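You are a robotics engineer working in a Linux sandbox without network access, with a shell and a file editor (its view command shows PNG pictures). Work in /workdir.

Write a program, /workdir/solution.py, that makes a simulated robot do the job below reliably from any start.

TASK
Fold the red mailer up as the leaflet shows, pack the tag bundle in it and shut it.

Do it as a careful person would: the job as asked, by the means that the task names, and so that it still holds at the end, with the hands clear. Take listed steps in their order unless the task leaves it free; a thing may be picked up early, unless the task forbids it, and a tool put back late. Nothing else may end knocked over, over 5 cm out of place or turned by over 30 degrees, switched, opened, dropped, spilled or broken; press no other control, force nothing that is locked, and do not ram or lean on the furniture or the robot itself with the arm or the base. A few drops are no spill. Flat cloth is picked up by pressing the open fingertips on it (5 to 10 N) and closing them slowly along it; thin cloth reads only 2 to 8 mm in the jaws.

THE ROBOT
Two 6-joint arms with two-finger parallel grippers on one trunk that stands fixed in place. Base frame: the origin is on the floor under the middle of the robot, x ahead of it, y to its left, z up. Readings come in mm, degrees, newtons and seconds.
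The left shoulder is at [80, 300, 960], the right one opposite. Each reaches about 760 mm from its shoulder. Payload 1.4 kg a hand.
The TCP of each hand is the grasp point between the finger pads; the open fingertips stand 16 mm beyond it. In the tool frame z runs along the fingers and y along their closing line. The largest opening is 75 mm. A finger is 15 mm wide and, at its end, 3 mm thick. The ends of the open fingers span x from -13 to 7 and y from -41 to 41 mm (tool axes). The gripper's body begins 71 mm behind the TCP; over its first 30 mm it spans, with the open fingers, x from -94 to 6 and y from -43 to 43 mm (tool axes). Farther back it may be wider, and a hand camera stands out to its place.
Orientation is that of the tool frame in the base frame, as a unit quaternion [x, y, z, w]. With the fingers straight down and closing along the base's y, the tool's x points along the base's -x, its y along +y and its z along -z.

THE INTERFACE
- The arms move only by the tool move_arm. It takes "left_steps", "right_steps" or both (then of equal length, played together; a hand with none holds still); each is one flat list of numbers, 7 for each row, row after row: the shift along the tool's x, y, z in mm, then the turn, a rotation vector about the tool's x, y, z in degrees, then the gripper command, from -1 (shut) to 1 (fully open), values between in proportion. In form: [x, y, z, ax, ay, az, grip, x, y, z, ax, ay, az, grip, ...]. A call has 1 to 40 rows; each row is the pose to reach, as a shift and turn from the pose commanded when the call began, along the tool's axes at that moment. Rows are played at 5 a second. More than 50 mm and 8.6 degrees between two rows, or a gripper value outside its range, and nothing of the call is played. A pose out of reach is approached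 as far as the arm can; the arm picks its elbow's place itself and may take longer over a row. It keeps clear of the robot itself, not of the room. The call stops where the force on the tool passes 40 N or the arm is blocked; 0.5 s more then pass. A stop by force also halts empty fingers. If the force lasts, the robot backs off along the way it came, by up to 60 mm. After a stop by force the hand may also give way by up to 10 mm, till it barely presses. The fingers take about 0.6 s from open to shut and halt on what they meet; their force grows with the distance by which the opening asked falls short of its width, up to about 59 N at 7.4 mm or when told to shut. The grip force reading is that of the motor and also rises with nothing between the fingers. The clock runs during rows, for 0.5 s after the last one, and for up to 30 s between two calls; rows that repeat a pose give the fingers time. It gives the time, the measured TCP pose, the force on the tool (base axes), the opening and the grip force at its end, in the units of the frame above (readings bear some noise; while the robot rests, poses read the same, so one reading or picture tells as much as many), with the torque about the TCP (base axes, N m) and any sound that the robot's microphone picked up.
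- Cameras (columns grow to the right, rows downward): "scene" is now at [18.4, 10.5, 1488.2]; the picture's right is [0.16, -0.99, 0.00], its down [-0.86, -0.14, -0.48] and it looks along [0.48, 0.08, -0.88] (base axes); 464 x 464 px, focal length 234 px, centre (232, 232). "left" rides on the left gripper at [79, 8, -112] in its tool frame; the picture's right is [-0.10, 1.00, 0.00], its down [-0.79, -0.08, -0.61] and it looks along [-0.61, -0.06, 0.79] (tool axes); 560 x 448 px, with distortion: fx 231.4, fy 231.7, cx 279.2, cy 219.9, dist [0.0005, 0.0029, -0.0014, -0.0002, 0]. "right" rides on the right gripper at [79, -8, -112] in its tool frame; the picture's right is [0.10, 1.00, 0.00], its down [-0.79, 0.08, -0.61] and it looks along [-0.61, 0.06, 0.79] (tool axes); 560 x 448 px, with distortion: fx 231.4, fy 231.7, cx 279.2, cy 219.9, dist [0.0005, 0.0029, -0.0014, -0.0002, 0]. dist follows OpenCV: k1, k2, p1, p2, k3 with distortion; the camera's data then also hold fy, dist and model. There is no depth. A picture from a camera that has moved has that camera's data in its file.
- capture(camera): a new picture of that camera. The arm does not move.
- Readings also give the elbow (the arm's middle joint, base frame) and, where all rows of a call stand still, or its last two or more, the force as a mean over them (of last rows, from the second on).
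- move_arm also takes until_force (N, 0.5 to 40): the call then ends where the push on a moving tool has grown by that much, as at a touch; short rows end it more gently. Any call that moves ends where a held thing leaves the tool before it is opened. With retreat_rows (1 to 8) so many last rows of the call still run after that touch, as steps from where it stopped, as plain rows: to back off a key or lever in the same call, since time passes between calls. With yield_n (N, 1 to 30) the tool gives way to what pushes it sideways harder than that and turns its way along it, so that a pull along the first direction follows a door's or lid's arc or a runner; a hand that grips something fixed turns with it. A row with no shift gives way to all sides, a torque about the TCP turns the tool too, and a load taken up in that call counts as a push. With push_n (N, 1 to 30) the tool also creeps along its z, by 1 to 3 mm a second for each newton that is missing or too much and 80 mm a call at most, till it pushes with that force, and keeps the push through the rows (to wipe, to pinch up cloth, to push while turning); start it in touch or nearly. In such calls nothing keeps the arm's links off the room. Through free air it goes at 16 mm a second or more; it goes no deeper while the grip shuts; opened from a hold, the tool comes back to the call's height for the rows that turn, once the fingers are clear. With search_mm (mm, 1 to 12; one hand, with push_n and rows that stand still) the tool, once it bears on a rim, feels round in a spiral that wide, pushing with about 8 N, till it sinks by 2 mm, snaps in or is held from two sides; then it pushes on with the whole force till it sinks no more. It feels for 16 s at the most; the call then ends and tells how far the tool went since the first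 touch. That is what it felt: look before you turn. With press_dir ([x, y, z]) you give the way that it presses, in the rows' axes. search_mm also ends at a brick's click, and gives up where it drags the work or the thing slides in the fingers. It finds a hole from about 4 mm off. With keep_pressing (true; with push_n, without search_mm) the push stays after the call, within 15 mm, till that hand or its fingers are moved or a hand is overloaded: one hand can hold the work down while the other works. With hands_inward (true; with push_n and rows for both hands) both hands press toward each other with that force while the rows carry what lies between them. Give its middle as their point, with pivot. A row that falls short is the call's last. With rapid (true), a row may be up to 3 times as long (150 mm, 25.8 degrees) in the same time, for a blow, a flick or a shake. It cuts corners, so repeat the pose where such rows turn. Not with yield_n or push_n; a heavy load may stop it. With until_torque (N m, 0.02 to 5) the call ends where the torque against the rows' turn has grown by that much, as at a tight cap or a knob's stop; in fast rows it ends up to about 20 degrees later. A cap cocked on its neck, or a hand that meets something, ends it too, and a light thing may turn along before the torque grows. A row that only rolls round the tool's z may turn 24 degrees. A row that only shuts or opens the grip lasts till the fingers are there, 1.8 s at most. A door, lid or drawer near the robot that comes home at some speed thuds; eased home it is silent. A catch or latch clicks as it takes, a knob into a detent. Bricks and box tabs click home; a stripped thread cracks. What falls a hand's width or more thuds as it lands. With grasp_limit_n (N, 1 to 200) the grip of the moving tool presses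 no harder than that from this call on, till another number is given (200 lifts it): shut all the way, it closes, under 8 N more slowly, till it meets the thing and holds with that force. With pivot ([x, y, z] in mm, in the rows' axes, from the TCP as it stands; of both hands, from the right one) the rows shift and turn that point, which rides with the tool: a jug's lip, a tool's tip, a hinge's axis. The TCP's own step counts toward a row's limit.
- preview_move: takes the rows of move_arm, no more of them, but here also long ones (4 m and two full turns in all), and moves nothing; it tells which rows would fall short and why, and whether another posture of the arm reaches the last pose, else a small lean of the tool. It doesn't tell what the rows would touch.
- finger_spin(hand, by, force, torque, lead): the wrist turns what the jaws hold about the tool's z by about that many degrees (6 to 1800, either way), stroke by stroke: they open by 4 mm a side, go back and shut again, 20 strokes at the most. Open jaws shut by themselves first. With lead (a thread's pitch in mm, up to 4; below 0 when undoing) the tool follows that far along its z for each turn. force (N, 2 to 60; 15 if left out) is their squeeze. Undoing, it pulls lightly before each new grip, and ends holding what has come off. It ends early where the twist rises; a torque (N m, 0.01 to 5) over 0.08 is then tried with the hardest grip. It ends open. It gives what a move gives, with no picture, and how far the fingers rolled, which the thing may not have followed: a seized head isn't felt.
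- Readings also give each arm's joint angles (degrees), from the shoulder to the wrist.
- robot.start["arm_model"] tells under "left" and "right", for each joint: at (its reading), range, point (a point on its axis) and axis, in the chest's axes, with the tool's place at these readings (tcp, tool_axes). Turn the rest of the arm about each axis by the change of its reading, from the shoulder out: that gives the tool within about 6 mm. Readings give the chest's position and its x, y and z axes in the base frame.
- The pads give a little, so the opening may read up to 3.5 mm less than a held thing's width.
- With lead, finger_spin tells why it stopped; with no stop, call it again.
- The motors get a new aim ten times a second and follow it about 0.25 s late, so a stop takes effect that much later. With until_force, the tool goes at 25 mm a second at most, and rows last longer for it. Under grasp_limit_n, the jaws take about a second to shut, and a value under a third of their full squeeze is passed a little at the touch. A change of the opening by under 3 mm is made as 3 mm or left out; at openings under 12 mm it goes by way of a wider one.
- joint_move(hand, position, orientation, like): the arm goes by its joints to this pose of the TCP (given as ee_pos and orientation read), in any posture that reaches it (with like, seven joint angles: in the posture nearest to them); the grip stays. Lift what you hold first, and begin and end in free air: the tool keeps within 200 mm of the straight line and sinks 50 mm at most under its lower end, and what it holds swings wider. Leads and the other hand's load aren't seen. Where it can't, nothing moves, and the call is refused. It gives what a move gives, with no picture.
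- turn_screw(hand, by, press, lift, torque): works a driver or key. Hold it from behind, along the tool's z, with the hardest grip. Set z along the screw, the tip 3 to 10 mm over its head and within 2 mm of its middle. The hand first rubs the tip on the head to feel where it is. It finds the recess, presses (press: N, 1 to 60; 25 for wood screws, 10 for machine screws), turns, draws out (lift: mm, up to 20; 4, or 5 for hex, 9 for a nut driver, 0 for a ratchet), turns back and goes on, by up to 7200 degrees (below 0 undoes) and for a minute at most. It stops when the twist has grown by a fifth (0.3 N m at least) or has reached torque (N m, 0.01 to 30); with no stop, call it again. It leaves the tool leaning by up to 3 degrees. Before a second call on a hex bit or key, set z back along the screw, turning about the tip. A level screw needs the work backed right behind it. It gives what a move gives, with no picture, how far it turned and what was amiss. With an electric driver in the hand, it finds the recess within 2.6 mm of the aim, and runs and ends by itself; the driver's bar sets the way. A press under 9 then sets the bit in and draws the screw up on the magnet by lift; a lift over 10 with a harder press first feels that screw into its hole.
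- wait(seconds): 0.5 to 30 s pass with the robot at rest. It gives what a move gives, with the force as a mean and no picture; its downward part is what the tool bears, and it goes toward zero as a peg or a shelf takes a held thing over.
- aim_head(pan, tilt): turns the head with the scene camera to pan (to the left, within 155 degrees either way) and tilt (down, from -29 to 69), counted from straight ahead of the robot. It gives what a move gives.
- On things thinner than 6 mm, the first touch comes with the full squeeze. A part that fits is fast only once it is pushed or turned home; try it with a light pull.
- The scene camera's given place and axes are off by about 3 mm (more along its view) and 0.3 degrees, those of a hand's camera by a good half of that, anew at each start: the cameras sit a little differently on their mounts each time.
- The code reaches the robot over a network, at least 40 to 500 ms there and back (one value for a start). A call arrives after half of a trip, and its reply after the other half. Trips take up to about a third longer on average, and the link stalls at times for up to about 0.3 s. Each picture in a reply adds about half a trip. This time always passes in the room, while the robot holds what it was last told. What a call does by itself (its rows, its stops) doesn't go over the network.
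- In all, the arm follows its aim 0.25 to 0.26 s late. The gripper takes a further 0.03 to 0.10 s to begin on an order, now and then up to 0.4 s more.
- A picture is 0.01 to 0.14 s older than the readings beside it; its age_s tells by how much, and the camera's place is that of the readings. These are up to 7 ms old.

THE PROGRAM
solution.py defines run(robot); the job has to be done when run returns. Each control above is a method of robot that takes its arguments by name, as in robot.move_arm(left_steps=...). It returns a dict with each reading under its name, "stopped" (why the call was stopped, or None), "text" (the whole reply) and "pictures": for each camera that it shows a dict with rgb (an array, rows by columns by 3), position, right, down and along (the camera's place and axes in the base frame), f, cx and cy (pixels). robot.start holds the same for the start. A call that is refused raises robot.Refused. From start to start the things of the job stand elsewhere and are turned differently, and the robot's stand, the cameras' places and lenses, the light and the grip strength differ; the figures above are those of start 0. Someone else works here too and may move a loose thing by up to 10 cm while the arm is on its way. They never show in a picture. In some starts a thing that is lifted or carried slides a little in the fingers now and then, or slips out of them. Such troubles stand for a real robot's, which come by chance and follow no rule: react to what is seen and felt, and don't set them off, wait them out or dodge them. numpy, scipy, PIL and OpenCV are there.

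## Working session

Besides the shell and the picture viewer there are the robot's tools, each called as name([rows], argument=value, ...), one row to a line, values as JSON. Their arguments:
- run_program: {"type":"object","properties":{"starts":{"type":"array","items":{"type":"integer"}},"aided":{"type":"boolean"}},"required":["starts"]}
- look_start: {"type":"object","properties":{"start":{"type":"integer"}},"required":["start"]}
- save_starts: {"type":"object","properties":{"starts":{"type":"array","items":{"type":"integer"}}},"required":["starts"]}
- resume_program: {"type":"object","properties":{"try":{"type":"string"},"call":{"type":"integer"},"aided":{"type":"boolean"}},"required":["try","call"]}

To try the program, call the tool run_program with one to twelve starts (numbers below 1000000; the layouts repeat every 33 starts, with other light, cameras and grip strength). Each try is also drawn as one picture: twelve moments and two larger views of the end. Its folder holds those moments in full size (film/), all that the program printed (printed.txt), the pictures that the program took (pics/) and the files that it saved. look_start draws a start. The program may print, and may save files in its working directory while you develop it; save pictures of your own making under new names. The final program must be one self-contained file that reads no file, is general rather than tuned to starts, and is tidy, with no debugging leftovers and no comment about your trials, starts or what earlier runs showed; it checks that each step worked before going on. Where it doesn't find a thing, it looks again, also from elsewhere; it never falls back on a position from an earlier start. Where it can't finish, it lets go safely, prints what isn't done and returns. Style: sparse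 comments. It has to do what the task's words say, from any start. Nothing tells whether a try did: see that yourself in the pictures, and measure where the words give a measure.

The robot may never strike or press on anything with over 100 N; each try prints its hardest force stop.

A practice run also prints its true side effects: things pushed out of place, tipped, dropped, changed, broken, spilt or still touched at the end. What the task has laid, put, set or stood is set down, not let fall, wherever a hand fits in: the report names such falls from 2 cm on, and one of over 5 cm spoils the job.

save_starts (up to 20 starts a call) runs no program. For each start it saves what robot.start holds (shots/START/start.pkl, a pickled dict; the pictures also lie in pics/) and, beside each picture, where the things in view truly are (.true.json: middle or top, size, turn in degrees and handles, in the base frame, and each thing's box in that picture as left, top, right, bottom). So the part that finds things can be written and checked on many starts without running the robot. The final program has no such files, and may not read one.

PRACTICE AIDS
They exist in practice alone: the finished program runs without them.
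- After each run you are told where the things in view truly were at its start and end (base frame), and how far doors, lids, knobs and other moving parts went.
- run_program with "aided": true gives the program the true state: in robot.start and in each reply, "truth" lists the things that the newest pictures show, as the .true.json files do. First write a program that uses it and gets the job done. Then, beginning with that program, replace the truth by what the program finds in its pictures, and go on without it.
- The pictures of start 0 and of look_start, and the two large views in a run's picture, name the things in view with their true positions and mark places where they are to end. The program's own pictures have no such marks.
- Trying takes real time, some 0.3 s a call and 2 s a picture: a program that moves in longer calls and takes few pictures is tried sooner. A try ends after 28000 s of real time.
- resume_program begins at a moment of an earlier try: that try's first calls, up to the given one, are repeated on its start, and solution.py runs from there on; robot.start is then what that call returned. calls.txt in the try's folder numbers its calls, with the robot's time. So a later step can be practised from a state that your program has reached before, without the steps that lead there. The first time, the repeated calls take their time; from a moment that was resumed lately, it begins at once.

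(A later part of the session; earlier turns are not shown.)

```bash
cd /workdir && cat dev/k_job.py
```

```text
# ---------------------------------------------------------------- folding

LENGTH = {'front': 157, 'back': 157, 'lid': 145, 'tuck': 137, 'outer': 93, 'top': 87, 'ear': 43, 'wing': 83}
WORKER = {-1: 'left', 1: 'right'}
WALLS = 'front', 'back'
LID_DEPTH = 78  # from the TCP to the crease of the pinched lid


def moment(kind, angle):
    """What it takes to fold a crease so far, in N mm."""
    return 0.028 * LENGTH[kind] * np.clip(0.41 * angle + 8, 0, max(angle, 0))


def pad(R, toward, width):
    """The end of the pad of the finger that lies toward a side."""
    return vec(1, np.sign(R[:, 1] @ toward) * width / 2, 16)


def side_angles(s, outer, top, inner):
    return {('outer', s): outer, ('top', s): top, ('inner', s): inner}


def front_push(box, lean, angle, share=1.0):
    """The outer pad on the front wall, at first on its overhanging edge; the tool starts with this lean."""
    width = np.interp(angle, (0, 40, 90), (75, 70, 30))
    R = frame(box.way(0.1, sin(np.interp(angle, (0, 60), (lean, 10))), -1), box.way(-1, 0))
    if angle < 80:
        depth = np.interp(angle, (30, 70), (lean - 2, 8))
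        p, push = box.at(-42, -WALL - 45.5 * cos(angle), 0.8 + 45.5 * sin(angle)) + R[:, 2] * depth, box.way(0, 4)
    else:
        p = box.but({'front': angle}).at(-42, -WALL - 38, 0, 'front')
        push = moment('front', angle) / 38 * box.way(0, sin(angle), cos(angle))
    return Aim(p, R, width, push * share, pad(R, box.way(0, -1), width))


def wall_grip(box, angle, width=SHUT):
    box = box.but({'front': angle})
    return Aim(box.at(-42, -WALL - 22, CARD / 2, 'front'), frame(box.way(0, 1, 0, 'front'), box.way(-1, 0)), width)


def way_to(start, end):
    return places_between(start, vec(*end[:2], start[2] + wrap(end[2] - start[2])))


class Folder(Mover):
    def __init__(self, robot):
        super().__init__(robot)
        self.lid_depth = LID_DEPTH

    def hold(self, hand, work, boxes, spots, force=20, gripping=False):
        """Pins the card down on one of these spots, clear of the other hand's work and of the card in all these states."""
        card = np.vstack([card_points(box, ['bottom']) for box in boxes])
        card = card[card[:, 2] > TABLE + 4]
        work = work[::max(len(work) // 7, 1)] + work[-1:]
        out = outward(hand, self.box.origin)[0]

        def options():
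            for tilt in (30, 20, 42):
                for azimuth in (0, 25, 50, -25, 75):
                    for roll in (0, 45, -45, 90, -90):
                        R = frame(pointing(out - SIGN[hand] * azimuth, tilt), -pointing(out, 90)) @ spin([0, 0, roll])
                        yield from (Aim(self.box.at(u, v, CARD), R, tip=lowest_tip(R)) for u, v in spots)

        def room(aim):
            own = min(self.room(hand, [aim, aim.shifted(-aim.R[:, 2] * 60)], work[-1]), hand_gap(aim, card).min(initial=99) + 6)
            return own if own < 4 else min(own, self.room(OTHER[hand], work, aim, alone=False))

        aim = choose(options(), room)
        if not gripping and self.room(hand, [aim], alone=False) < min(room(aim), 15):
            self.park(OTHER[hand])
        self.travel(hand, aim.shifted(-aim.R[:, 2] * 60))
        self.confirm()
        self.go(hand, aim.shifted(-aim.R[:, 2] * 4), speed=100)
        self.go(hand, aim.shifted(UP * 2), aim.but(push=-UP * 4), aim.but(push=-UP * force), speed=50)

    def skis(self, s, R, t, force=0):
        """The slopes of both fingers on a side's finished wall, or on its ears, a share t of the way to upright walls."""
        box = self.box
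        if box.angles['outer', s] > 80:
            return Aim(box.at(s * 78, -12, 48.6), R, 24, -UP * force, vec(-15, 0, 6))

        def touched(along, t):
            bent = box.but({wall: box.angles[wall] + (94 - box.angles[wall]) * t for wall in WALLS})
            front, back = (bent.at(s * (EAR + along), k * (WALL + 54.3 - 0.6 * along), 0.8, (wall + ' ear', s)) for wall, k in zip(WALLS, (-1, 1)))
            return (front + back) / 2, abs((back - front) @ box.way(0, 1) * (R[:, 1] @ box.way(0, 1))) - 11
        p, width = touched(choose(range(26, 36), lambda along: OPEN - touched(along, 0)[1], 0, -np.inf), t)
        return Aim(p, R, np.clip(width, 12.5, OPEN), -UP * force, vec(-21, 0, 0))

    def steady(self, s, work):
        """Holds the box by one side, and with that its walls upright."""
        hand, skis = WORKER[s], partial(self.skis, s)

        def room(R):
            return min(self.room(hand, [skis(R, 0), skis(R, 1)], work[0]), self.room(WORKER[-s], work, skis(R, 1), alone=False))

        ways = [self.box.way(-s * cos(turn), sin(turn)) for turn in (0, -10, -20, 10, -30)]
        R = choose((frame(way * sin(tilt) - UP * cos(tilt), way) for tilt in (44, 50) for way in ways), room, 14)
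        self.travel(hand, skis(R, 0).shifted(UP * 30))
        self.confirm()
        self.go(hand, skis(R, 0).shifted(UP * 3), skis(R, 0, 7), skis(R, 0, 7), speed=50)
        steps = int(94 - min(self.box.angles[wall] for wall in WALLS)) // 6 + 1
        self.play({hand: [skis(R, t, 11) for t in np.linspace(0, 1, steps)] + [skis(R, 1, 17)]})
        self.box = self.box.but({'front': 90, 'back': 90})
        self.see()

    def release(self, hand):
        self.let_go(hand)
        self.park(hand, OTHER[hand])

    def pry(self, hand, edge, angles, force):
        """Lifts a flat flap by the friction of a pad on its cut edge; gives the way off it."""
        def pushed(angle, along, down=0, out=0):
            aim, inward = edge(angle)
            return aim.shifted(-inward * out, push=inward * along - UP * down)
        self.travel(hand, pushed(0, 0, out=4).shifted(UP * 30))
        self.go(hand, pushed(0, 0, out=4).shifted(UP * 3), speed=80)
        touch = (0, 1, 4), (0, 5, 4), (0, 5, 4), (3, 5, 2), (6, 4), (6, 4), (force(0) + 1, 2.5), (force(0), 1)
        self.play({hand: [pushed(0, *x) for x in touch] + [pushed(a, force(a)) for a in angles]})
        return pushed(angles[-1], 0), pushed(angles[-1] * 0.8, 0, out=22)

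    # ------------------------------------------------------------ back wall

    def lid_edge(self, chord):
        box = self.box
        R, r = frame(box.way(0, -sin(4), -cos(4)), box.way(-1, 0)), TIP - WALL - min(chord, 45) ** 2 / 400
        return (Aim(box.at(0, WALL + r * cos(chord), r * sin(chord) + 0.2), R, 70, tip=pad(R, box.way(0, 1), 70)),
                box.way(0, -cos(chord), -sin(chord)))

    def lid_grip(self, back, bend, width=SHUT, share=0.0, place=None):
        box = Mailer(self.box.place if place is None else place, {'back': back, 'lid': bend})
        force = share * (moment('back', back) + moment('lid', -bend)) / (LID - WALL)
        return Aim(box.at(0, LID, CARD / 2, 'lid'), frame(box.way(0, -1, 0, 'lid'), box.way(-1, 0)), width,
                   force * box.way(0, 0, 1, 'back'), vec(1, 0, self.lid_depth))

    def lift_lid(self):
        hand = 'left'
        # a first lift leaves the edge just off the table, where the pad gets below it
        self.go(hand, *self.pry(hand, self.lid_edge, np.arange(1, 20, 2), lambda a: 7), speed=60)
        for _ in range(5):
            self.pry(hand, self.lid_edge, np.r_[1:30:2, 31:65:3], lambda a: np.interp(a, (15, 40, 55), (4, 2, 1)))
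            self.go(hand, self.lid_edge(0)[0].but(p=self.box.at(0, 84, 98), push=self.box.way(0, -1.5)), speed=70)
            back = self.see({'back': 33, 'lid': 59}, {'back': 0, 'lid': 0}).angles['back']
            if back > 15:
                return self.pinch_lid(back, 88 - back)
            self.box = self.box.but({'back': 0, 'lid': 0})
        raise Trouble("the lid doesn't lift")

    def pinch_lid(self, back, bend):
        self.lid_depth = LID_DEPTH
        self.go('left', self.lid_grip(back, bend, 30), *[self.lid_grip(back, bend)] * 4, speed=60, grasp_limit_n=40)
        crease, tool = self.see({'back': back, 'lid': bend}).at(0, LID, CARD / 2, 'lid'), self.arms['left'].actual()
        self.lid_depth = (crease - tool.tcp()) @ tool.R[:, 2]

    def take_lid(self):
        """Takes the raised lid between the fingers, coming from its side."""
        self.lid_depth, back = LID_DEPTH, self.box.angles['back']
        rest, bend = self.box.angles['lid'], self.upright(self.box.place) - back

        def way_in(turn):
            wide = self.lid_grip(back, turn, OPEN)
            wide = wide.shifted(self.box.but({'lid': turn}).way(0, 0, np.clip(95 * sin(rest - turn), -45, 45), 'lid'))
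            return [wide.shifted(self.box.way(-150, 0)), wide]
        aside, wide = choose(map(way_in, np.arange(max(rest, bend - 20), bend + 25, 5)), partial(self.room, 'left'), 5)
        self.travel('left', aside)
        self.confirm()
        self.go('left', wide, speed=90)
        self.pinch_lid(back, bend)

    def upright(self, place):
        """The angle at which the left arm can hold the lid with the blank at a place."""
        return choose(range(82, 120, 4), lambda back: self.arms['left'].joints(self.lid_grip(back, 0, place=place).shifted(UP * 4))[1], 8)

    def back_wall(self):
        grip, flat = self.lid_grip, self.box.at(0, TIP, 0, 'tuck')[2] < TABLE + 60
        if flat:
            self.box = Mailer(self.box.place)
            self.bring_blank()
        self.loose |= {'back', 'lid'}
        self.hold('right', [self.lid_edge(0)[0], self.lid_edge(40)[0], grip(90, 0), grip(140, -45)],
                  [self.box.but({'back': 140, 'lid': -45})], [(0, -18), (15, -18)])
        self.see()
        self.lift_lid() if flat else self.take_lid()
        self.go('left', *[grip(*x, share=1) for x in ((42, 45), (55, 32), (72, 16), (90, 0)) if x[0] > self.box.angles['back']], speed=60)
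        self.go('left', *[grip(*x, share=1) for x in ((110, -20), (125, -35), (140, -45))], speed=70)
        self.peek()  #D
        self.go('left', grip(120, -30, share=0.5), grip(100, -15), grip(82, 0), speed=70)
        self.see({'back': 82, 'lid': 0})
        self.go('left', grip(82, 0).shifted(UP * 4))
        self.let_go('right')
        self.park('right')
        self.drag_by_lid()

    def drag_by_lid(self):
        """Takes the blank to where its front wall sticks out over the table's edge."""
        goal = choose((self.edge_place + (x, 0, 0) for x in range(14)), lambda place: self.front_room(Mailer(place), 8), 2, -np.inf)
        path = way_to(self.box.place, goal)
        backs = np.maximum.accumulate([self.upright(place) for place in path])
        back, aim = backs[-1], goal
        self.go('left', *[self.lid_grip(a, 0, place=place).shifted(UP * 4) for a, place in zip(backs, path)], speed=100)
        self.box = self.box.but({'back': back, 'lid': 0})
        for _ in range(2):
            self.box = self.box.at_place(goal)
            miss = (Mailer(goal).at(-42, -RIM) - self.see().at(-42, -RIM))[0]
            if not 1.5 < abs(miss) < 25:
                break
            aim = aim + (miss, 0, 0)
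            self.go('left', self.lid_grip(back, 0, place=aim).shifted(UP * 4), speed=50)
        box, wide = self.box, self.lid_grip(back, 0, OPEN, place=aim)
        self.hold('right', [self.arms['left'].aim, wide], [box], [(104, 0), (150, 0)], 12, gripping=True)
        self.go('left', wide, wide.shifted(box.way(-150, 0)), speed=100)
        self.box = box.but({'back': 72, 'lid': -12})
        self.let_go('right')
        self.park()

    # ------------------------------------------------------------ front wall

    def front_room(self, box, lean):
        return self.room('left', [front_push(box, lean, 0, 0).shifted(box.way(0, -lean / 2))])

    def front_wall(self):
        hand = 'left'
        if not 4 < self.table.front - self.box.at(-42, -RIM)[0] < 35 or abs(wrap(self.box.place[2] + 85)) > 18 or self.front_room(self.box, 6) < 0:
            self.take_lid()
            self.drag_by_lid()
            self.see()
        self.loose.add('front')
        lean = choose(range(16, 5, -1), partial(self.front_room, self.box), 1)

        def push(angle, share=1.0):
            return front_push(self.box, lean, angle, share)
        self.hold('right', [push(a) for a in range(0, 141, 20)] + [wall_grip(self.box, 88)],
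                  [self.box.but({'front': a}) for a in (90, 140)], [(40, 22), (55, 10)], 24)
        start = front_push(self.see(), lean, 0, 0).shifted(self.box.way(0, -lean / 2))
        self.travel(hand, start.shifted(self.box.way(0, 12, 30)))
        self.go(hand, start.shifted(UP * 14), start, push(0), speed=35)
        self.play({hand: [push(a) for a in np.r_[0, 0:40:2.5]]})
        self.peek()  #D
        self.play({hand: [push(a) for a in range(40, 141, 5)] + [push(a, 0) for a in range(135, 80, -10)]})
        if self.see({'front': 80}, {'front': 0}).angles['front'] < 50:
            raise Trouble("the front wall doesn't lift")
        self.go(hand, wall_grip(self.box, 88, 30), *[wall_grip(self.box, 88)] * 3, speed=60, grasp_limit_n=30)
        self.let_go('right')
        self.park('right')
        self.drag_by_wall(88, 74)

    def drag_by_wall(self, angle, rest):
        """Takes the box by its front wall to where the hands have room."""
        box, hand = self.box, 'left'
        self.go(hand, *[wall_grip(Mailer(place), angle) for place in way_to(box.place, self.bench_place)], speed=80)
        self.box = box = box.but({'front': rest}).at_place(self.bench_place)
        self.go(hand, wall_grip(box, rest), wall_grip(box, rest, 30), wall_grip(box, rest, 30), speed=60)
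        self.let_go(hand)
        self.park(hand)

    def centre_box(self):
        """Brings the box back to its place if it has got away from it."""
        miss = self.box.place - self.bench_place
        if np.abs(miss[:2]).max() > 25 or abs(wrap(miss[2])) > 10:
            angle = self.box.angles['front']
            grip = wall_grip(self.box, angle, 30)
            self.travel('left', grip.shifted(-60 * grip.R[:, 2]))
            self.confirm()
            self.go('left', wall_grip(self.box, angle, 30), *[wall_grip(self.box, angle)] * 3, speed=60, grasp_limit_n=30)
            self.drag_by_wall(angle, angle)
            self.see(place=(12, 12, 10))

    # ------------------------------------------------------------ ears

    def ear_push(self, s, wall, angle, share=1.0):
        box, name, t = self.box, (wall + ' ear', s), 1 if wall == 'back' else -1
        bent = box.but({name: angle, wall: np.interp(angle, (0, 110, 160), (box.angles[wall], 58, 45))})
        p, turn = bent.at(s * (EAR + 29), t * (WALL + 15), -4, name), np.interp(angle, (0, 90, 160), (-10, 0, 35))
        p += bent.way(0, t, 0, wall) * max(TABLE + 9 - p[2], 0) / sin(bent.angles[wall])
        R = facing(WORKER[s], p, box.way(-s * cos(turn) * sin(38), t * sin(turn) * sin(38), -cos(38)), box.way(-s, 0))
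        return Aim(p, R, SHUT, share * moment('ear', angle) / 29 * bent.way(0, 0, 1, name), vec(1, 0, 16))

    def ears(self, s):
        hand = WORKER[s]
        self.centre_box()
        self.hold(OTHER[hand], [self.ear_push(s, wall, a) for wall in WALLS for a in (-25, 60, 110, 160)], [self.box], [(-s * 10, 0), (-s * 25, 0)])
        self.see()
        for wall in WALLS:
            name, push = (wall + ' ear', s), partial(self.ear_push, s, wall)
            self.loose.add(name)
            for dwell in (10, 25, 40):
                first = self.box.angles[name] - 25
                if first > 60:
                    break
                self.travel(hand, push(first, 0).shifted(-40 * push(first).R[:, 2]))
                self.go(hand, push(first, 0), speed=70)
                self.play({hand: [push(a) for a in np.arange(first + 10, 162, 9)] + [push(162)] * dwell + [push(a, 0) for a in range(150, 60, -14)]})
                self.let_go(hand, 50)
                self.see({name: 88, wall: 55}, {})
        self.release(OTHER[hand])

    # ------------------------------------------------------------ side walls

    def side_lean(self, s, lean):
        return self.box.R @ spin([0, s * lean, 0]) @ spin([28, 0, 0]) @ frame(-UP, (0, -1, 0))

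    def side_edge(self, s, angle):
        box, R = self.box, self.side_lean(s, 4)
        return (Aim(box.at(s * (131 + 47 * cos(angle)), -22, 47 * sin(angle) + 0.2), R, 40, tip=pad(R, box.way(s, 0), 40) + (6, 0, 0)),
                box.way(-s * cos(angle), 0, -sin(angle)))

    def side_push(self, s, outer, over, lean=0, width=SHUT, reach=23, share=1.0):
        """One finger on the inner wall, which is turned by over against the outer wall."""
        box = self.box
        bent = box.but(side_angles(s, outer, over / 2, over / 2))
        p, R = bent.at(s * (INNER + reach), -6, 0, ('inner', s)), self.side_lean(s, lean)
        arms = [box.local(p) - box.local(bent.at(s * u, 0, 0.8, on)) for u, on in ((SIDE, 'bottom'), (130, ('top', s)))]
        force = np.linalg.solve([(-a[2], s * a[0]) for a in arms], [moment('outer', outer), moment('top', over / 2)])
        force *= share * min(1, 4.5 / max(np.linalg.norm(force), 1e-6))
        tip = pad(R, box.way(-s, 0), width + np.interp(outer + over, (170, 200), (5.6, 0))) + (5, 0, 0)
        return Aim(p, R, width, box.way(s * force[0], 0, force[1]), tip)

    def lift_side(self, s):
        for _ in range(6):
            if self.box.at(s * END, 0, 0, ('inner', s))[2] > TABLE + 11:
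                return
            self.go(WORKER[s], *self.pry(WORKER[s], partial(self.side_edge, s), np.arange(4, 77, 6), lambda a: 4), speed=60)
            self.see(side_angles(s, 0, 17, 3), side_angles(s, 0, 0, 0))
        raise Trouble("a side doesn't lift")

    def roll_side(self, s, held):
        hand, way, push = WORKER[s], self.box.way, partial(self.side_push, s)
        under = push(0, 25, 50, share=0)
        self.travel(hand, under.shifted(way(s * 45, 0, 25)))
        self.go(hand, under.shifted(way(s * 30, 0)), under, push(10, 42, 50, share=0.5), push(35, 50, 45), push(50, 54, 35),
                push(65, 60, 22, 25), push(80, 66, 10, 45), push(90, 75, 0, 56, 30), speed=45)
        if 'front' in self.loose:
            # walls that lean in would prop the top strip
            front, back = (self.box.angles[wall] for wall in WALLS)
            over = np.clip(max(front, back) - 88, 0, 3)
            self.press_walls(held, OTHER[hand], 1.6 * over, np.clip((back - front) / 2, -3, 3), 17 - 2.5 * over)
        self.go(hand, *[push(*x, 32) for x in ((88, 105, -5, 56), (88, 130, -12, 54), (90, 152, -20, 42))], speed=45)
        self.peek()  #D

    def press_walls(self, held, hand, wider, aside, force):
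        self.go(hand, *[held.but(width=max(held.width + wider, 12.5), push=self.box.way(0, aside, -force))] * 3, speed=30)
        self.peek()  #D

    def lock_side(self, s, held, squeeze=5):
        """Pinches the doubled wall and slides down it till the tab drops into its slot."""
        hand, R = WORKER[s], self.side_lean(s, -20)

        def pinch(u, z, width=None):
            gap = (SIDE + CARD / 2 - u) * cos(20) + (48.6 - z) * sin(20)
            return Aim(self.box.at(s * u, -6, z), R, gap if width is None else width, tip=pad(R, self.box.way(-s, 0), gap) + (5, 0, 0))
        self.go(hand, pinch(62, 19), pinch(62, 19), speed=40)
        shut = pinch(75.2, 22.5, SHUT)
        self.go(hand, pinch(68, 20.5, SHUT), *[shut] * 4, grasp_limit_n=30)
        self.peek()  #D
        self.go(hand, shut, shut, shut.shifted(-UP * (5 + 1.4 * squeeze)), speed=15, grasp_limit_n=squeeze)
        self.peek()  #D
        # it only takes while the front and back walls are square
        for press in ((0, 0, 17), (-3, 0, 20), (-3, 4, 20), (-3, -4, 20), (6, 0, 9), (-7, 0, 23), (-7, 6, 23), (-7, -6, 23)):
            if 'click' not in self.heard and 'front' in self.loose:
                self.press_walls(held, OTHER[hand], *press)
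        self.go(hand, *[shut.shifted(-UP * 5, width=34)] * 3, grasp_limit_n=200)
        self.let_go(hand)

    def side(self, s):
        self.centre_box()
        self.loose |= set(side_angles(s, 0, 0, 0))
        push = partial(self.side_push, s)
        self.steady(-s, [self.side_edge(s, 76)[0], push(90, 75, 0, 56, 30), push(90, 152, -20, 42, 32), push(90, 180, -20, 12, 25)])
        held = self.arms[WORKER[-s]].aim
        self.lift_side(s)
        self.roll_side(s, held)
        self.box = self.box.but({**side_angles(s, 90, 90, 90), ('front ear', s): 90, ('back ear', s): 90})
        self.heard = ''
        self.lock_side(s, held)
        if 'click' not in self.heard:
            self.steady(s, [self.arms[WORKER[-s]].aim])
            self.let_go(WORKER[s])
        if 'click' not in self.heard:
            raise Trouble("a side wall's tab didn't click")
        self.loose -= {*side_angles(s, 0, 0, 0), ('front ear', s), ('back ear', s), *WALLS}
        self.release(WORKER[-s])

    # ------------------------------------------------------------ lid

    def wing_tilt(self, s, turn):
        return self.box.R @ spin([0, 0, -s * turn]) @ frame((-s * sin(50), 0, -cos(50)), (s, 0, 0))

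    def wing_grip(self, s, angle, width=SHUT):
        p = self.box.but({'lid': 0, ('wing', s): angle}).at(s * (WING + 16), LID + 48, CARD / 2, ('wing', s))
        return Aim(p, self.wing_tilt(s, angle), width, tip=vec(-5, 0, 16))

    def wing_squeeze(self, s, angle, lid=0, behind=0):
        """The front finger on the wing, the other one behind the lid."""
        box = self.box.but({'lid': 0})
        p, R = box.but({('wing', s): angle, 'lid': lid}).at(s * (WING + 23), LID + 52, 0, ('wing', s)), self.wing_tilt(s, 0)
        width = box.local(p, 'lid')[2] + behind
        tip = pad(R, box.way(0, -1), width + np.interp(angle, (70, 110), (5.6, 0))) - (6, 0, 0)
        return Aim(p, R, width, box.way(-s * np.interp(angle, (60, 100, 140), (0, 3.5, 0)), 0), tip)

    def wing(self, s):
        hand, grip, squeeze = WORKER[s], partial(self.wing_grip, s), partial(self.wing_squeeze, s)
        self.centre_box()
        self.loose.add(('wing', s))
        self.steady(-s, [grip(0), grip(60), grip(115), squeeze(165)])
        way = self.box.way
        if self.box.angles['wing', s] < 35:
            start = grip(0, 60).shifted(way(0, 8))
            self.travel(hand, start.shifted(way(s * 45, 0, 15)))
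            self.go(hand, start, grip(0, 30), *[grip(0)] * 3, speed=80, grasp_limit_n=25)
            self.play({hand: [grip(a) for a in np.r_[np.linspace(5, 115, 23), np.linspace(108, 60, 8)]] + [grip(60, 16)] * 2})
            self.go(hand, grip(60, 16).shifted(way(s * 22, -38, 10)), speed=80)
            self.peek()  #D
        else:
            self.travel(hand, squeeze(55, -10, 36).shifted(way(s * 50, -10, 5)))
        start = squeeze(55, -10, 36)
        self.go(hand, start.shifted(way(s * 35, -10, 5)), start.shifted(way(s * 12, 0)), speed=120)
        self.go(hand, *[squeeze(*x) for x in ((70, -10, 36), (95, -11, 36), (115, -13, 36), (128, -8, 15), (142, 0, 0), (168, 0, 0), (168, 0, 0))], speed=45)
        self.peek()  #D
        loose = squeeze(168).about(POINT).but(width=62).shifted(way(0, -17))
        self.go(hand, loose, loose.shifted(way(s * 50, 0, 20)), speed=60)
        self.box = self.box.but({('wing', s): 88, 'lid': -8})
        self.release(OTHER[hand])

    def tuck_grip(self, lid, tuck, width=SHUT):
        box = self.box.but({'lid': lid, 'tuck': tuck})
        return Aim(box.at(-25, TUCK + 12, CARD / 2, 'tuck'), frame(box.way(0, -1, 0, 'tuck'), box.way(-1, 0)), width)

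    def tuck_squeeze(self, lid, tuck, tilt=8, behind=0, reach=28, force=0):
        """One finger on the tuck flap, the other behind or on the lid."""
        box = self.box.but({'lid': lid, 'tuck': tuck})
        lean = np.interp(self.bench_place[0], (410, 480), (16, 25))
        p, R = box.at(-12, TUCK + reach, 0, 'tuck'), box.R @ spin([tilt, 0, 0]) @ frame((sin(lean), 0, -cos(lean)), (-1, 0, 0))
        width = box.local(p, 'lid')[2] / cos(lid - tilt) + behind
        tip = pad(R, box.way(0, -1), width + np.interp(tuck + lid - tilt, (70, 110), (5.6, 0))) + (6, 0, 0)
        return Aim(p, R, width, unit(box.at(-12, LID, 0, 'lid') - p) * force, tip)

    def lid_press(self, lid, tilt, width, force):
        R = self.tuck_squeeze(lid, 90, tilt).R
        return Aim(self.box.but({'lid': lid}).at(-12, TUCK - 26, 0, 'lid'), R, width, -UP * force, pad(R, self.box.way(0, 1), width) + (6, 0, 0))

    def fold_tuck(self):
        hand, grip = 'left', self.tuck_grip
        starts = {tilt: grip(0, tilt, 70).shifted(self.box.way(0, 11 + tilt / 3)) for tilt in range(8, 33, 6)}
        tilt = choose(starts, lambda tilt: self.room(hand, [starts[tilt].shifted(UP * 45)]), 4)
        self.travel(hand, starts[tilt].shifted(UP * 45))
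        self.go(hand, starts[tilt], grip(4, tilt, 30), *[grip(4, tilt)] * 3, speed=80, grasp_limit_n=25)
        self.play({hand: [grip(4 - 22 * t, tilt + (100 - tilt) * t) for t in np.linspace(0.05, 1, 20)]
                   + [grip(-18 + 14 * t, 100 - 48 * t) for t in np.linspace(0.15, 1, 7)] + [grip(-4, 52, 24)] * 2})
        self.go(hand, grip(-4, 52, 24).shifted(-grip(-4, 52).R[:, 2] * 40), speed=80)
        self.see({'lid': -8, 'tuck': 50}, {'lid': -8})

    def lid(self):
        hand, grip, squeeze, press = 'left', self.tuck_grip, self.tuck_squeeze, self.lid_press
        self.centre_box()
        self.loose.add('tuck')
        self.steady(1, [grip(4, 8), grip(-7, 50), grip(-18, 100), squeeze(15, 64, 0, 25), squeeze(0, 165)])
        for _ in range(3):
            if self.box.angles['tuck'] < 35:
                self.fold_tuck()
        start = squeeze(-8, 50, 8, 25, 31)
        self.travel(hand, start.shifted(self.box.way(0, 8, 20)))
        self.go(hand, start.shifted(self.box.way(0, 4, 4)), squeeze(8, 54, 4, 25, 30, 0.5), squeeze(16, 64, -2, 20, 29, 1),
                squeeze(20, 80, -8, 15, force=2), squeeze(22, 95, -8, 6, force=3), squeeze(22, 106, -8, force=3), squeeze(24, 112, -8),
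                speed=45, grasp_limit_n=40)
        self.peek()  #D
        self.let_go('right')
        self.play({hand: [squeeze(a, 112, a - 32) for a in np.linspace(28, 75, 14)]})
        self.peek()  #D
        self.go(hand, press(75, 25, 42, 2), press(78, 5, 52, 3), speed=45)
        self.go(hand, press(89, 0, 56, 5), press(93, 0, 56, 10), press(93, 0, 56, 10), speed=30)
        self.peek()  #D
        self.box = self.box.but({'lid': 91, 'tuck': 88})
        self.park('right')
        # a crease that is held for a while springs back less
        self.pause(8)
        self.release(hand)
```

```bash
cd /workdir && cat dev/g_eyes.py dev/m_run.py dev/dbg.py dev/x3.py
```

```text
# ---------------------------------------------------------------- looking

HEAD_AIMS = (10, 60), (-15, 55), (30, 50)
FLAT = doubts()


def camera_pose(hand, cal, mount):
    q, offset, axes = mount
    p, R = true_pose(hand, cal, q)
    return p + R @ (offset + cal[11:14]), R @ spin(cal[14:17]) @ axes


def apart(a, b):
    """How far a thing has moved between two places, its turn counted too."""
    return np.linalg.norm(a.place[:2] - b.place[:2]) + 1.5 * abs(wrap(a.place[2] - b.place[2]))


class Eyes(Hands):
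    def __init__(self, robot):
        super().__init__(robot)
        self.scene_error = np.zeros(6)
        self.loose = set()  # the creases that may have moved
        self.sights = []  # for each place of the flat blank: that place and the cameras' poses as it showed them

    def look(self, camera):
        view = View(self.robot.capture(camera=camera)['pictures'][camera])
        view.camera = camera
        if camera in HANDS:
            arm = self.arms[camera]
            p, R = fk(camera, arm.q)[:2]
            view.mount = arm.bent(), R.T @ (view.position - p), R.T @ view.axes
            view.position, view.axes = camera_pose(camera, arm.cal, view.mount)
            view.doubt = np.multiply(view.doubt, 1 + np.linalg.norm(arm.aim.push) / 3)
        else:
            view.mount = view.position, view.axes
            view = view.nudged(self.scene_error)
        for hand, arm in self.arms.items():
            links, own = arm_pieces(hand, arm.q, arm.actual())
            view.hidden |= cv2.dilate(view.paint(own if hand == camera else links + own), np.ones((5, 5), np.uint8))
        return view

    def see(self, *guesses, place=(8, 8, 5)):
        """Looks where the mailer stands and how it is folded, starting from each guess at its creases."""
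        views = [self.look(camera) for camera in ('scene', *HANDS) if camera == 'scene' or not self.parked(camera)]
        doubt = doubts(place, self.loose)
        fit = max((Fit(views, self.box.but(guess), doubt) for guess in guesses or [{}]), key=Fit.merit)
        if fit.share < 0.55:
            found = search_mailer(views[0], fit.mailer)
            fit = max([fit] + [Fit(views, self.box.but(guess).at_place(found.place), doubt) for guess in guesses or [{}]], key=Fit.merit)
        self.saw(views, guesses, doubt, fit)  #D
        if fit.share < 0.3 or fit.matched < 25:
            raise Trouble("the mailer doesn't show as expected")
        self.box = fit.guess.but({name: fit.mailer.angles[name] for name in self.loose}).at_place(fit.mailer.place)
        self.override()  #D
        return self.box

    def confirm(self):
        planned = self.box
        if apart(self.see(), planned) > 14:
            raise Trouble('the mailer has been moved')

    def find_bundle(self):
        """Finds the bundle from the head, turning it and clearing the view where need be."""
        for attempt in range(3):
            bundle = search_bundle(self.look('scene'))
            if bundle is None and attempt:
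                bundle = self.scan_for_bundle()
            if bundle is not None:
                self.bundle = bundle
                return bundle
            self.park('right', *['left'] * attempt)
        raise Trouble("the tag bundle doesn't show")

    def scan_for_bundle(self):
        for y in (-150, -50, -250):
            try:
                self.travel('right', Aim((380, y, TABLE + 200), frame(pointing(10, 25), (1, 0, 0)) @ spin([0, 0, 180]), OPEN))
            except Trouble:
                continue
            bundle = search_bundle(self.look('right'))
            if bundle is not None:
                return bundle

    def survey(self):
        """Finds the flat blank, the table and the bundle."""
        self.play({hand: self.swing(hand, arm.aim_at(PARK, SHUT)) for hand, arm in self.arms.items()})
        for pan, tilt in HEAD_AIMS:
            self.take(self.robot.aim_head(pan=pan, tilt=tilt), {})
            view = self.look('scene')
            fit = Fit([view], search_mailer(view, Mailer((450, 100, 0))), FLAT)
            if fit.share > 0.6 and fit.matched > 100:
                return self.take_stock(view, fit.mailer)
        raise Trouble("the mailer doesn't show")

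    def take_stock(self, view, blank):
        self.box, self.bundle = Mailer(blank.place), search_bundle(view)
        if self.bundle is not None:
            view.hidden |= cv2.dilate(view.paint([self.bundle.points()]), np.ones((5, 5), np.uint8))
        self.table = search_table(view, blank.at(0, 45))
        self.stocked(view)  #D

    def viewpoints(self, hand, count, seen):
        """Poses, as unlike each other as can be, from which a hand's camera has the blank in view."""
        arm, things, options = self.arms[hand], self.things(), []
        toward = unit((shoulder(hand) - self.box.origin) * (1, 1, 0))
        out = np.degrees(np.arctan2(-toward[1], -toward[0]))
        far = np.linalg.norm((shoulder(hand) - self.box.origin)[:2])
        target = self.box.at(0, 30) + toward * np.clip(far - 520, 0, 160)
        for tilt, azimuth in [(5, 0)] + [(tilt, azimuth) for tilt in (25, 45) for azimuth in (0, -45, 45, -90, 90)]:
            for roll in range(-100, 101, 25):
                R = frame(pointing(out + azimuth, tilt), -pointing(out, 90)) @ spin([0, 0, roll])
                gaze = R @ unit((-0.4, 0, 0.9))
                aim = Aim(target + gaze * min(190 / gaze[2], -190) - R @ vec(79, 0, -128), R)
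                aim = aim.shifted(UP * max(TABLE + 65 - aim.p[2], 0))
                q, margin = arm.joints(aim)
                if margin > 10 and gaze[2] < -0.6 and self.room(hand, [aim], card=things, floor=20) > 10 and self.gaps[4:].min() > 25:
                    options.append((q, aim))
        picked = []
        while len(picked) < min(count, len(options)):
            known = seen + [q for q, _ in picked] or [vec(0, 45, 100, 30, 90, 100)]
            picked.append(max(options, key=lambda o: min(np.linalg.norm((o[0] - q) * (2, 1, 1, 1, 1, 0.6)) for q in known)))
        return [aim for _, aim in sorted(picked, key=lambda o: o[0][5])]

    def sight(self, view):
        """The camera's pose as the flat blank shows it, with the weight of that, or None."""
        view.doubt = 25, 5
        fit = Fit([view], self.box, FLAT / 1000, (40, 40, 30, 24, 16, 16, 10, 6, 4, 3, 2))
        self.sighted(view, fit)  #D
        if fit.share > 0.7 and fit.matched > 60:
            spread = fit.spread[-7:-1, -7:-1] + np.diag(np.repeat((0.4, 0.08), 3) ** 2)
            return view.camera, view.mount, fit.views[0].position, fit.views[0].axes, np.linalg.inv(np.linalg.cholesky(spread))

    def calibrate(self, count):
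        """Learns the errors of both arms and all cameras from views of the flat blank."""
        for _ in range(3):
            self.park()
            blank = self.see()
            earlier, sights = copy.copy(self.sights), []
            self.sights.append((blank, sights))
            for hand in HANDS:
                seen = [s[1][0] for _, group in earlier for s in group if s[0] == hand]
                for aim in self.viewpoints(hand, count, seen):
                    self.travel(hand, aim)
                    sights += filter(None, [self.sight(self.look(hand))])
                self.park(hand)
            view = self.look('scene')
            if apart(Fit([view], blank, FLAT).mailer, blank) < 2.5:
                sights += filter(None, [self.sight(view)])
                return self.adjust()
            self.sights = earlier
        raise Trouble("the mailer doesn't lie still")

    def adjust(self):
        size = len(CAL_MEAN)

        def parts(x):
            return dict(zip(HANDS, (x[:size], x[size:2 * size]))), x[2 * size:2 * size + 6], x[2 * size + 6:].reshape(-1, 3)

        def misfit(x):
            cal, scene, shifts = parts(x)
            rows = [(cal[hand] - CAL_MEAN) / CAL_SD for hand in HANDS] + [scene / np.repeat((3, 0.35), 3)]
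            for (blank, sights), shift in zip(self.sights, shifts):
                turn = spin([0, 0, shift[2]])
                for camera, mount, position, axes, weight in sights:
                    p, R = camera_pose(camera, cal[camera], mount) if camera in HANDS else (mount[0] + scene[:3], spin(scene[3:]) @ mount[1])
                    p, R = blank.origin + turn.T @ (p - blank.origin - vec(*shift[:2], 0)), turn.T @ R
                    rows.append(weight @ np.r_[p - position, rotvec(R @ axes.T)])
            return np.concatenate(rows)
        first = np.r_[self.arms['left'].cal, self.arms['right'].cal, self.scene_error, np.zeros(3 * len(self.sights))]
        solved = least_squares(misfit, first, loss='soft_l1', f_scale=3, max_nfev=30)
        self.adjusted(solved)  #D
        cal, self.scene_error, shifts = parts(solved.x)
        for hand, arm in self.arms.items():
            arm.cal = cal[hand]
            arm.aim = arm.aim_at(arm.sent, arm.aim.width)
        self.take_stock(self.look('scene'), Mailer(self.box.place + shifts[-1]))


# ---------------------------------------------------------------- the job

class Job(Folder):
    def __init__(self, robot):
        super().__init__(robot)
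        self.ready = self.packed = False

    def prepare(self):
        self.survey()
        self.calibrate(3)
        self.clear_bundle()
        self.bring_blank()
        self.calibrate(5)
        self.clear_bundle()
        self.ready = True

    def pack(self):
        self.centre_box()
        for _ in range(4):
            self.find_bundle()
            inside, beside = (Bundle((*self.box.at(u, v)[:2], self.box.place[2])) for u, v in ((0, 2), (172, -15)))
            if self.carry_bundle(inside):
                break
            if self.bundle.gap(beside.origin[None]) < -20 and abs(sin(self.bundle.place[2] - beside.place[2])) < 0.2:
                raise Trouble("the right arm doesn't reach into the box")
            if not self.carry_bundle(beside):
                self.drag_bundle(beside.origin)
            self.park()
        self.park()
        self.see()
        u, v, _ = self.box.local(self.find_bundle().origin)
        self.packed = abs(u) < 13 and abs(v) < 18

    def steps(self):
        """Each step's name and action, what the creases may look like after it, and whether it is done."""
        def folded(*names, least=62):
            return lambda: all(self.box.angles[name] > least for name in names)
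        yield 'finding the things', self.prepare, [], lambda: self.ready
        yield 'back wall', self.back_wall, [{'back': a, 'lid': b} for a, b in ((70, -10), (25, 25), (0, 0))], folded('back', least=55)
        yield 'front wall', self.front_wall, [{'front': a} for a in (72, 35, 0)], folded('front', least=55)
        for s in (-1, 1):
            ears = [(wall + ' ear', s) for wall in WALLS]
            yield f'{WORKER[s]} ears', partial(self.ears, s), [dict(zip(ears, x)) for x in ((88, 88), (88, 0), (0, 0))], folded(*ears)
        for s in (1, -1):
            outcomes = [side_angles(s, *x) for x in ((90, 90, 90), (45, 50, 50), (0, 17, 3))]
            yield f'{WORKER[s]} side wall', partial(self.side, s), outcomes, folded(('outer', s), ('inner', s), least=75)
        yield 'packing the tag bundle', self.pack, [], lambda: self.packed
        for s in (1, -1):
            yield f'{WORKER[s]} wing', partial(self.wing, s), [{('wing', s): a} for a in (88, 55, 0)], folded(('wing', s), least=72)
        yield 'shutting the lid', self.lid, [{'lid': a, 'tuck': b} for a, b in ((91, 88), (50, 55), (-8, 50))], folded('lid', least=82)

    def attempt(self, action, outcomes, done):
        for _ in range(4):
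            try:
                action()
            except Trouble as trouble:
                print('Trouble:', trouble)
                self.troubled()  #D
                self.free_hands()
            with suppress(Trouble):
                if outcomes:
                    self.see({}, *outcomes)
                if done():
                    return True
        return False

    def work(self):
        steps = list(self.steps())
        for k, (name, *step) in enumerate(steps):
            if self.skipped(k, name): continue  #D
            if not self.attempt(*step):
                return print('Not done:', ', '.join(name for name, *_ in steps[k:]))
        print('The mailer is packed and shut.')


def run(robot):
    job = Job(robot)
    try:
        job.work()
    except Exception as error:
        job.free_hands()
        print('Not finished:', repr(error))

import builtins, pickle, time, traceback, base64
np.set_printoptions(precision=1, suppress=True, linewidth=200)
_out = open('out.txt', 'w')
def print(*a):
    builtins.print(*a, file=_out, flush=True)
TN = {'front wall':'front','back wall':'back','lid':'lid','tuck flap':'tuck'}
for _s,_n in ((-1,'left'),(1,'right')):
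    for _a,_b in (('outer wall','outer'),('wall top','top'),('inner wall','inner'),('front ear','front ear'),('back ear','back ear'),('lid wing','wing')): TN[f'{_n} {_a}']=(_b,_s)
PIV={'front':(0,-46),'back':(0,46),'lid':(0,93.1),'tuck':(0,182.7)}
for _s in(-1,1): PIV.update({('outer',_s):(_s*80.8,0),('top',_s):(_s*127.8,0),('inner',_s):(_s*132.55,0),('front ear',_s):(_s*78.4,-70),('back ear',_s):(_s*78.4,70),('wing',_s):(_s*72.4,137.1)})
def short(n): return n if isinstance(n,str) else 'LR'[n[1]>0]+''.join(w[0] for w in n[0].split())
def fmt(ang,only=None): return ' '.join(f'{short(k)}={ang[k]:.0f}' for k in CREASES if k in ang and abs(ang[k])>0.9 and (only is None or k in only))
class Spy:
    def __init__(self, robot):
        self.robot=robot; self.start=robot.start; self.Refused=robot.Refused; self.n=0; self.ang={}; self.m=None; self.t=0; self.bundle=None; self.tilt=0; self.z=741; self.seen={}; self.piv={}; self.place=None; self.shots=0
        self.note(robot.start)
    def note(self,r):
        self.t=r.get('time',self.t); tr=r.get('truth') or []; self.truth=tr
        for t in tr:
            nm=t['name'].replace('red mailer ','')
            if nm in TN: self.seen[TN[nm]]=t['now']; self.piv[TN[nm]]=t['pivot']
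            if nm=='tag bundle': self.bundle=t
            if t['name']=='red mailer': self.place=np.array([*t['centre'][:2],t['yaw']]); self.tilt=t['tilt']; self.z=t['centre'][2]
        for t in tr:
            for sd,nm in ((-1,'left'),(1,'right')):
                if t['name']==f'red mailer {nm} inner wall' and ('top',sd) not in self.seen and abs(self.seen.get(('outer',sd),self.ang.get(('outer',sd),0)))<5:
                    self.seen['top',sd]=float(np.degrees(np.arcsin(np.clip((t['centre'][2]-741)/27.5,-1,1)))-t['now']*0.83)
        self.ang.update(self.seen); self.m=None
    def true(self,base=None):
        if self.place is None and not self.piv: return None
        ang={**(base.angles if base else self.ang),**self.seen}; x0=self.place if self.place is not None else base.place; w=1 if self.place is not None else 0.01
        def f(x):
            m=Mailer(x,ang); return np.concatenate([w*(x-x0)]+[(m.at(*PIV[k],0.8,on=k)-p)[:2] for k,p in self.piv.items() if PANELS[k][0]=='bottom' or PANELS[k][0] in self.piv])
        return Mailer(least_squares(f,x0,loss='soft_l1').x,ang)
    def __getattr__(self,name):
        def call(**kw):
            r=getattr(self.robot,name)(**kw); self.n+=1
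            if name!='capture': self.seen={}; self.piv={}; self.place=None
            if name=='capture': self.note(r); self.last=r['pictures'][kw['camera']]
            else: self.t=r.get('time',self.t)
            extra=[l for l in r['text'].split('\n') if not l.startswith(('left_','right_','time','chest','head','left joints','right joints','taken','every row'))]
            if extra and name!='capture': print('   !',self.n,extra)
            return r
        return call
def show(M,h,tag='',tip=None):
    arm=M.arms[h]; m=M.box; a=arm.actual(arm.aim.tip if tip is None else tip)
    print(f"{M.robot.n} {tag} {h[0]} at{m.local(a.p)} err{(a.p-arm.aim.p)@m.R} push{arm.pushing(a.tip)@m.R} F{-arm.force@m.R} w{arm.width}")
def packv(v):
    return dict(jpg=cv2.imencode('.png',v.rgb.astype(np.uint8))[1],hidden=np.packbits(v.hidden),position=v.position,axes=v.axes,focal=v.focal,centre=v.centre,dist=v.dist,camera=v.camera,mount=v.mount)
def dplace(a,b): d=a-b; d[2]=wrap(d[2]); return d
USE_TRUTH=False; PEEK=True; SAVE=True; STOP=99; ONCE=False
class Dev(Job):
    first=0; step=0; offset=np.zeros(3)
    def who(self): return next(f.name for f in traceback.extract_stack()[::-1] if f.name not in('who','saw','see','confirm','peek','bundled','troubled'))
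    def saw(self,views,guesses,doubt,fit):
        S=self.robot; t=S.true(fit.mailer); t=self.t=t and t.at_place(t.place+self.offset); m=fit.mailer
        if SAVE: pickle.dump(dict(views=[packv(v) for v in views],place=self.box.place,angles=self.box.angles,guesses=guesses,doubt=doubt,loose=set(self.loose),true=t and t.place,seen=dict(S.seen),fit=(m.place,m.angles),who=self.who(),step=self.step),open(f'see{S.n:03d}.pk','wb'))
        ang=' '.join(f"{short(k)}={m.angles[k]:.0f}"+(f"/{S.seen[k]:.0f}" if k in S.seen and abs(S.seen[k]-m.angles[k])>4 else '' if k in S.seen else '?') for k in CREASES if k in self.loose or (k in S.seen and abs(S.seen[k]-m.angles[k])>6))
        print(f" {S.n} {self.who()} {''.join(v.camera[0] for v in views)} {m.place.round()} e{dplace(m.place,t.place) if t else ''} {fit.share:.2f}/{fit.matched} {ang}"+(f' tilt{S.tilt}' if S.tilt>1 else ''))
    def override(self):
        if USE_TRUTH and self.t and self.ready:
            if apart(self.t,self.box)>6: self.box=self.box.at_place(self.t.place); print('   PLACE FIXED')
            fix={k:a for k,a in self.robot.seen.items() if k in self.loose and abs(a-self.box.angles[k])>8}
            if fix: self.box=self.box.but(fix); print('   FIXED',fmt(fix))
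    def peek(self,*a):
        if not PEEK: return
        S=self.robot; S.capture(camera='scene')
        for h in HANDS:
            if not self.parked(h) and np.linalg.norm(self.arms[h].aim.push)<15: S.capture(camera=h); show(self,h,'   '+self.who())
        print('       ',S.place,fmt(S.seen,self.loose))
    def stocked(self,view):
        S=self.robot; T=self.table; t=S.true(self.box)
        print(f' {S.n} stock',self.box.place,t and dplace(self.box.place,t.place),'table',T.front,T.right,T.left,T.leaflet)
        if t: self.offset=dplace(self.box.place,t.place)
        self.bundled()
    def bundled(self):
        b,t=self.bundle,self.robot.bundle
        print(f'   {self.robot.n} bundle',b and b.place,b and round(b.match,2),t and b and dplace(b.place,np.array([*t['centre'][:2],t['yaw']])+self.offset),t and (t['centre'],t['tilt']))
    def find_bundle(self):
        b=super().find_bundle(); self.bundled(); return b
    def sighted(self,view,fit):
        self.marks=getattr(self,'marks','')+f' {view.camera[0]}{fit.share:.2f}/{fit.matched}/{np.linalg.norm(fit.views[0].position-view.position):.0f}'
    def adjusted(self,solved):
        print('   sights',self.marks,'cost',round(solved.cost,1),'n',len(solved.fun),'shift',solved.x[40:]); self.marks=''
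    def troubled(self):
        print('   ',self.robot.n,' < '.join(f'{f.name}:{f.lineno}' for f in traceback.extract_tb(__import__('sys').exc_info()[2])[::-1]),getattr(self,'gaps',''))
        if ONCE: raise RuntimeError('stop')
    def skipped(self,k,name):
        if k<self.first or k>STOP: return True
        self.step=k; print(f'== {k} {name} call {self.robot.n} t={self.robot.t:.0f} cpu={time.process_time():.0f}'); self.keep(k)
    def keep(self,k):
        T=self.table
        pickle.dump(dict(arms={h:(a.cal,a.sent,vars(a.aim)) for h,a in self.arms.items()},box=self.box and (self.box.place,self.box.angles),bundle=self.bundle and self.bundle.place,table=T and (T.front,T.right,T.left,T.leaflet),
            more=dict(first=k,offset=self.offset,loose=self.loose,scene_error=self.scene_error,ready=self.ready,packed=self.packed),n=self.robot.n),open(f'state{k}.pk','wb'))
    def restore(self):
        st=pickle.loads(base64.b64decode(STATE))
        for h,(cal,sent,aim) in st['arms'].items():
            a=self.arms[h]; a.cal=cal; a.sent=sent; a.aim=Aim(**aim)
        self.box=Mailer(*st['box']); self.bundle=None if st['bundle'] is None else Bundle(st['bundle']); self.table=Table(*st['table']); vars(self).update(st['more']); self.robot.n=st['n']
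def main(M,S): M.work()
def run(robot):
    S=Spy(robot); M=Dev(S)
    try:
        if 'STATE' in globals(): M.restore()
        main(M,S)
    except Exception:
        print('' if ONCE and 'RuntimeError: stop' in traceback.format_exc() else traceback.format_exc()[-900:])
    print(f'== end call {S.n} t={S.t:.0f} cpu={time.process_time():.0f}')
USE_TRUTH=False; ONCE=True; STOP=5
def fine(M,tag):
    S=M.robot
    for c in ('scene','left','right'): S.capture(camera=c)
    print(tag,'click' in M.heard,{short(k):round(v,1) for k,v in S.seen.items()}); show(M,'left'); show(M,'right')
def lock_side(self, s, held, squeeze=5):
    hand, R = WORKER[s], self.side_lean(s, -20)
    def pinch(u, z, width=None):
        gap = (SIDE + CARD / 2 - u) * cos(20) + (48.6 - z) * sin(20)
        return Aim(self.box.at(s * u, -6, z), R, gap if width is None else width, tip=pad(R, self.box.way(-s, 0), gap) + (5, 0, 0))
    self.go(hand, pinch(62, 19), pinch(62, 19), speed=40)
    shut = pinch(75.2, 22.5, SHUT)
    self.go(hand, pinch(68, 20.5, SHUT), *[shut] * 4, grasp_limit_n=30)
    self.go(hand, shut, shut, shut.shifted(-UP * 12), speed=15, grasp_limit_n=5)
    fine(self,'slid')
    self.press_walls(held,'left',0,0,17); fine(self,'17')
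    self.go(hand, *[shut.shifted(-UP * 12)]*5, speed=15, grasp_limit_n=30); fine(self,'firm')
    self.go(hand, *[shut.shifted(-UP * 24)]*3, speed=15); fine(self,'down')
    self.go(hand, *[shut.shifted(-UP * 2)]*3, speed=15); fine(self,'light')
    self.go('left',*[held.but(push=0*UP).shifted(UP*3)]*2,speed=30); fine(self,'eased')
    self.go('left',held.but(push=0*UP).shifted(UP*12,width=30),speed=30); fine(self,'off')
    b=held.shifted(self.box.way(0,4))
    self.go('left',b.but(push=0*UP).shifted(UP*8,width=22),b.but(push=-5*UP,width=20),b.but(push=-12*UP,width=17),speed=30); fine(self,'again12')
    self.go('left',*[b]*3,speed=30); fine(self,'again17')
    self.go('left',*[b.but(push=-25*UP)]*3,speed=30); fine(self,'again25')
    raise RuntimeError('stop')
Dev.lock_side=lock_side; PEEK=False
```

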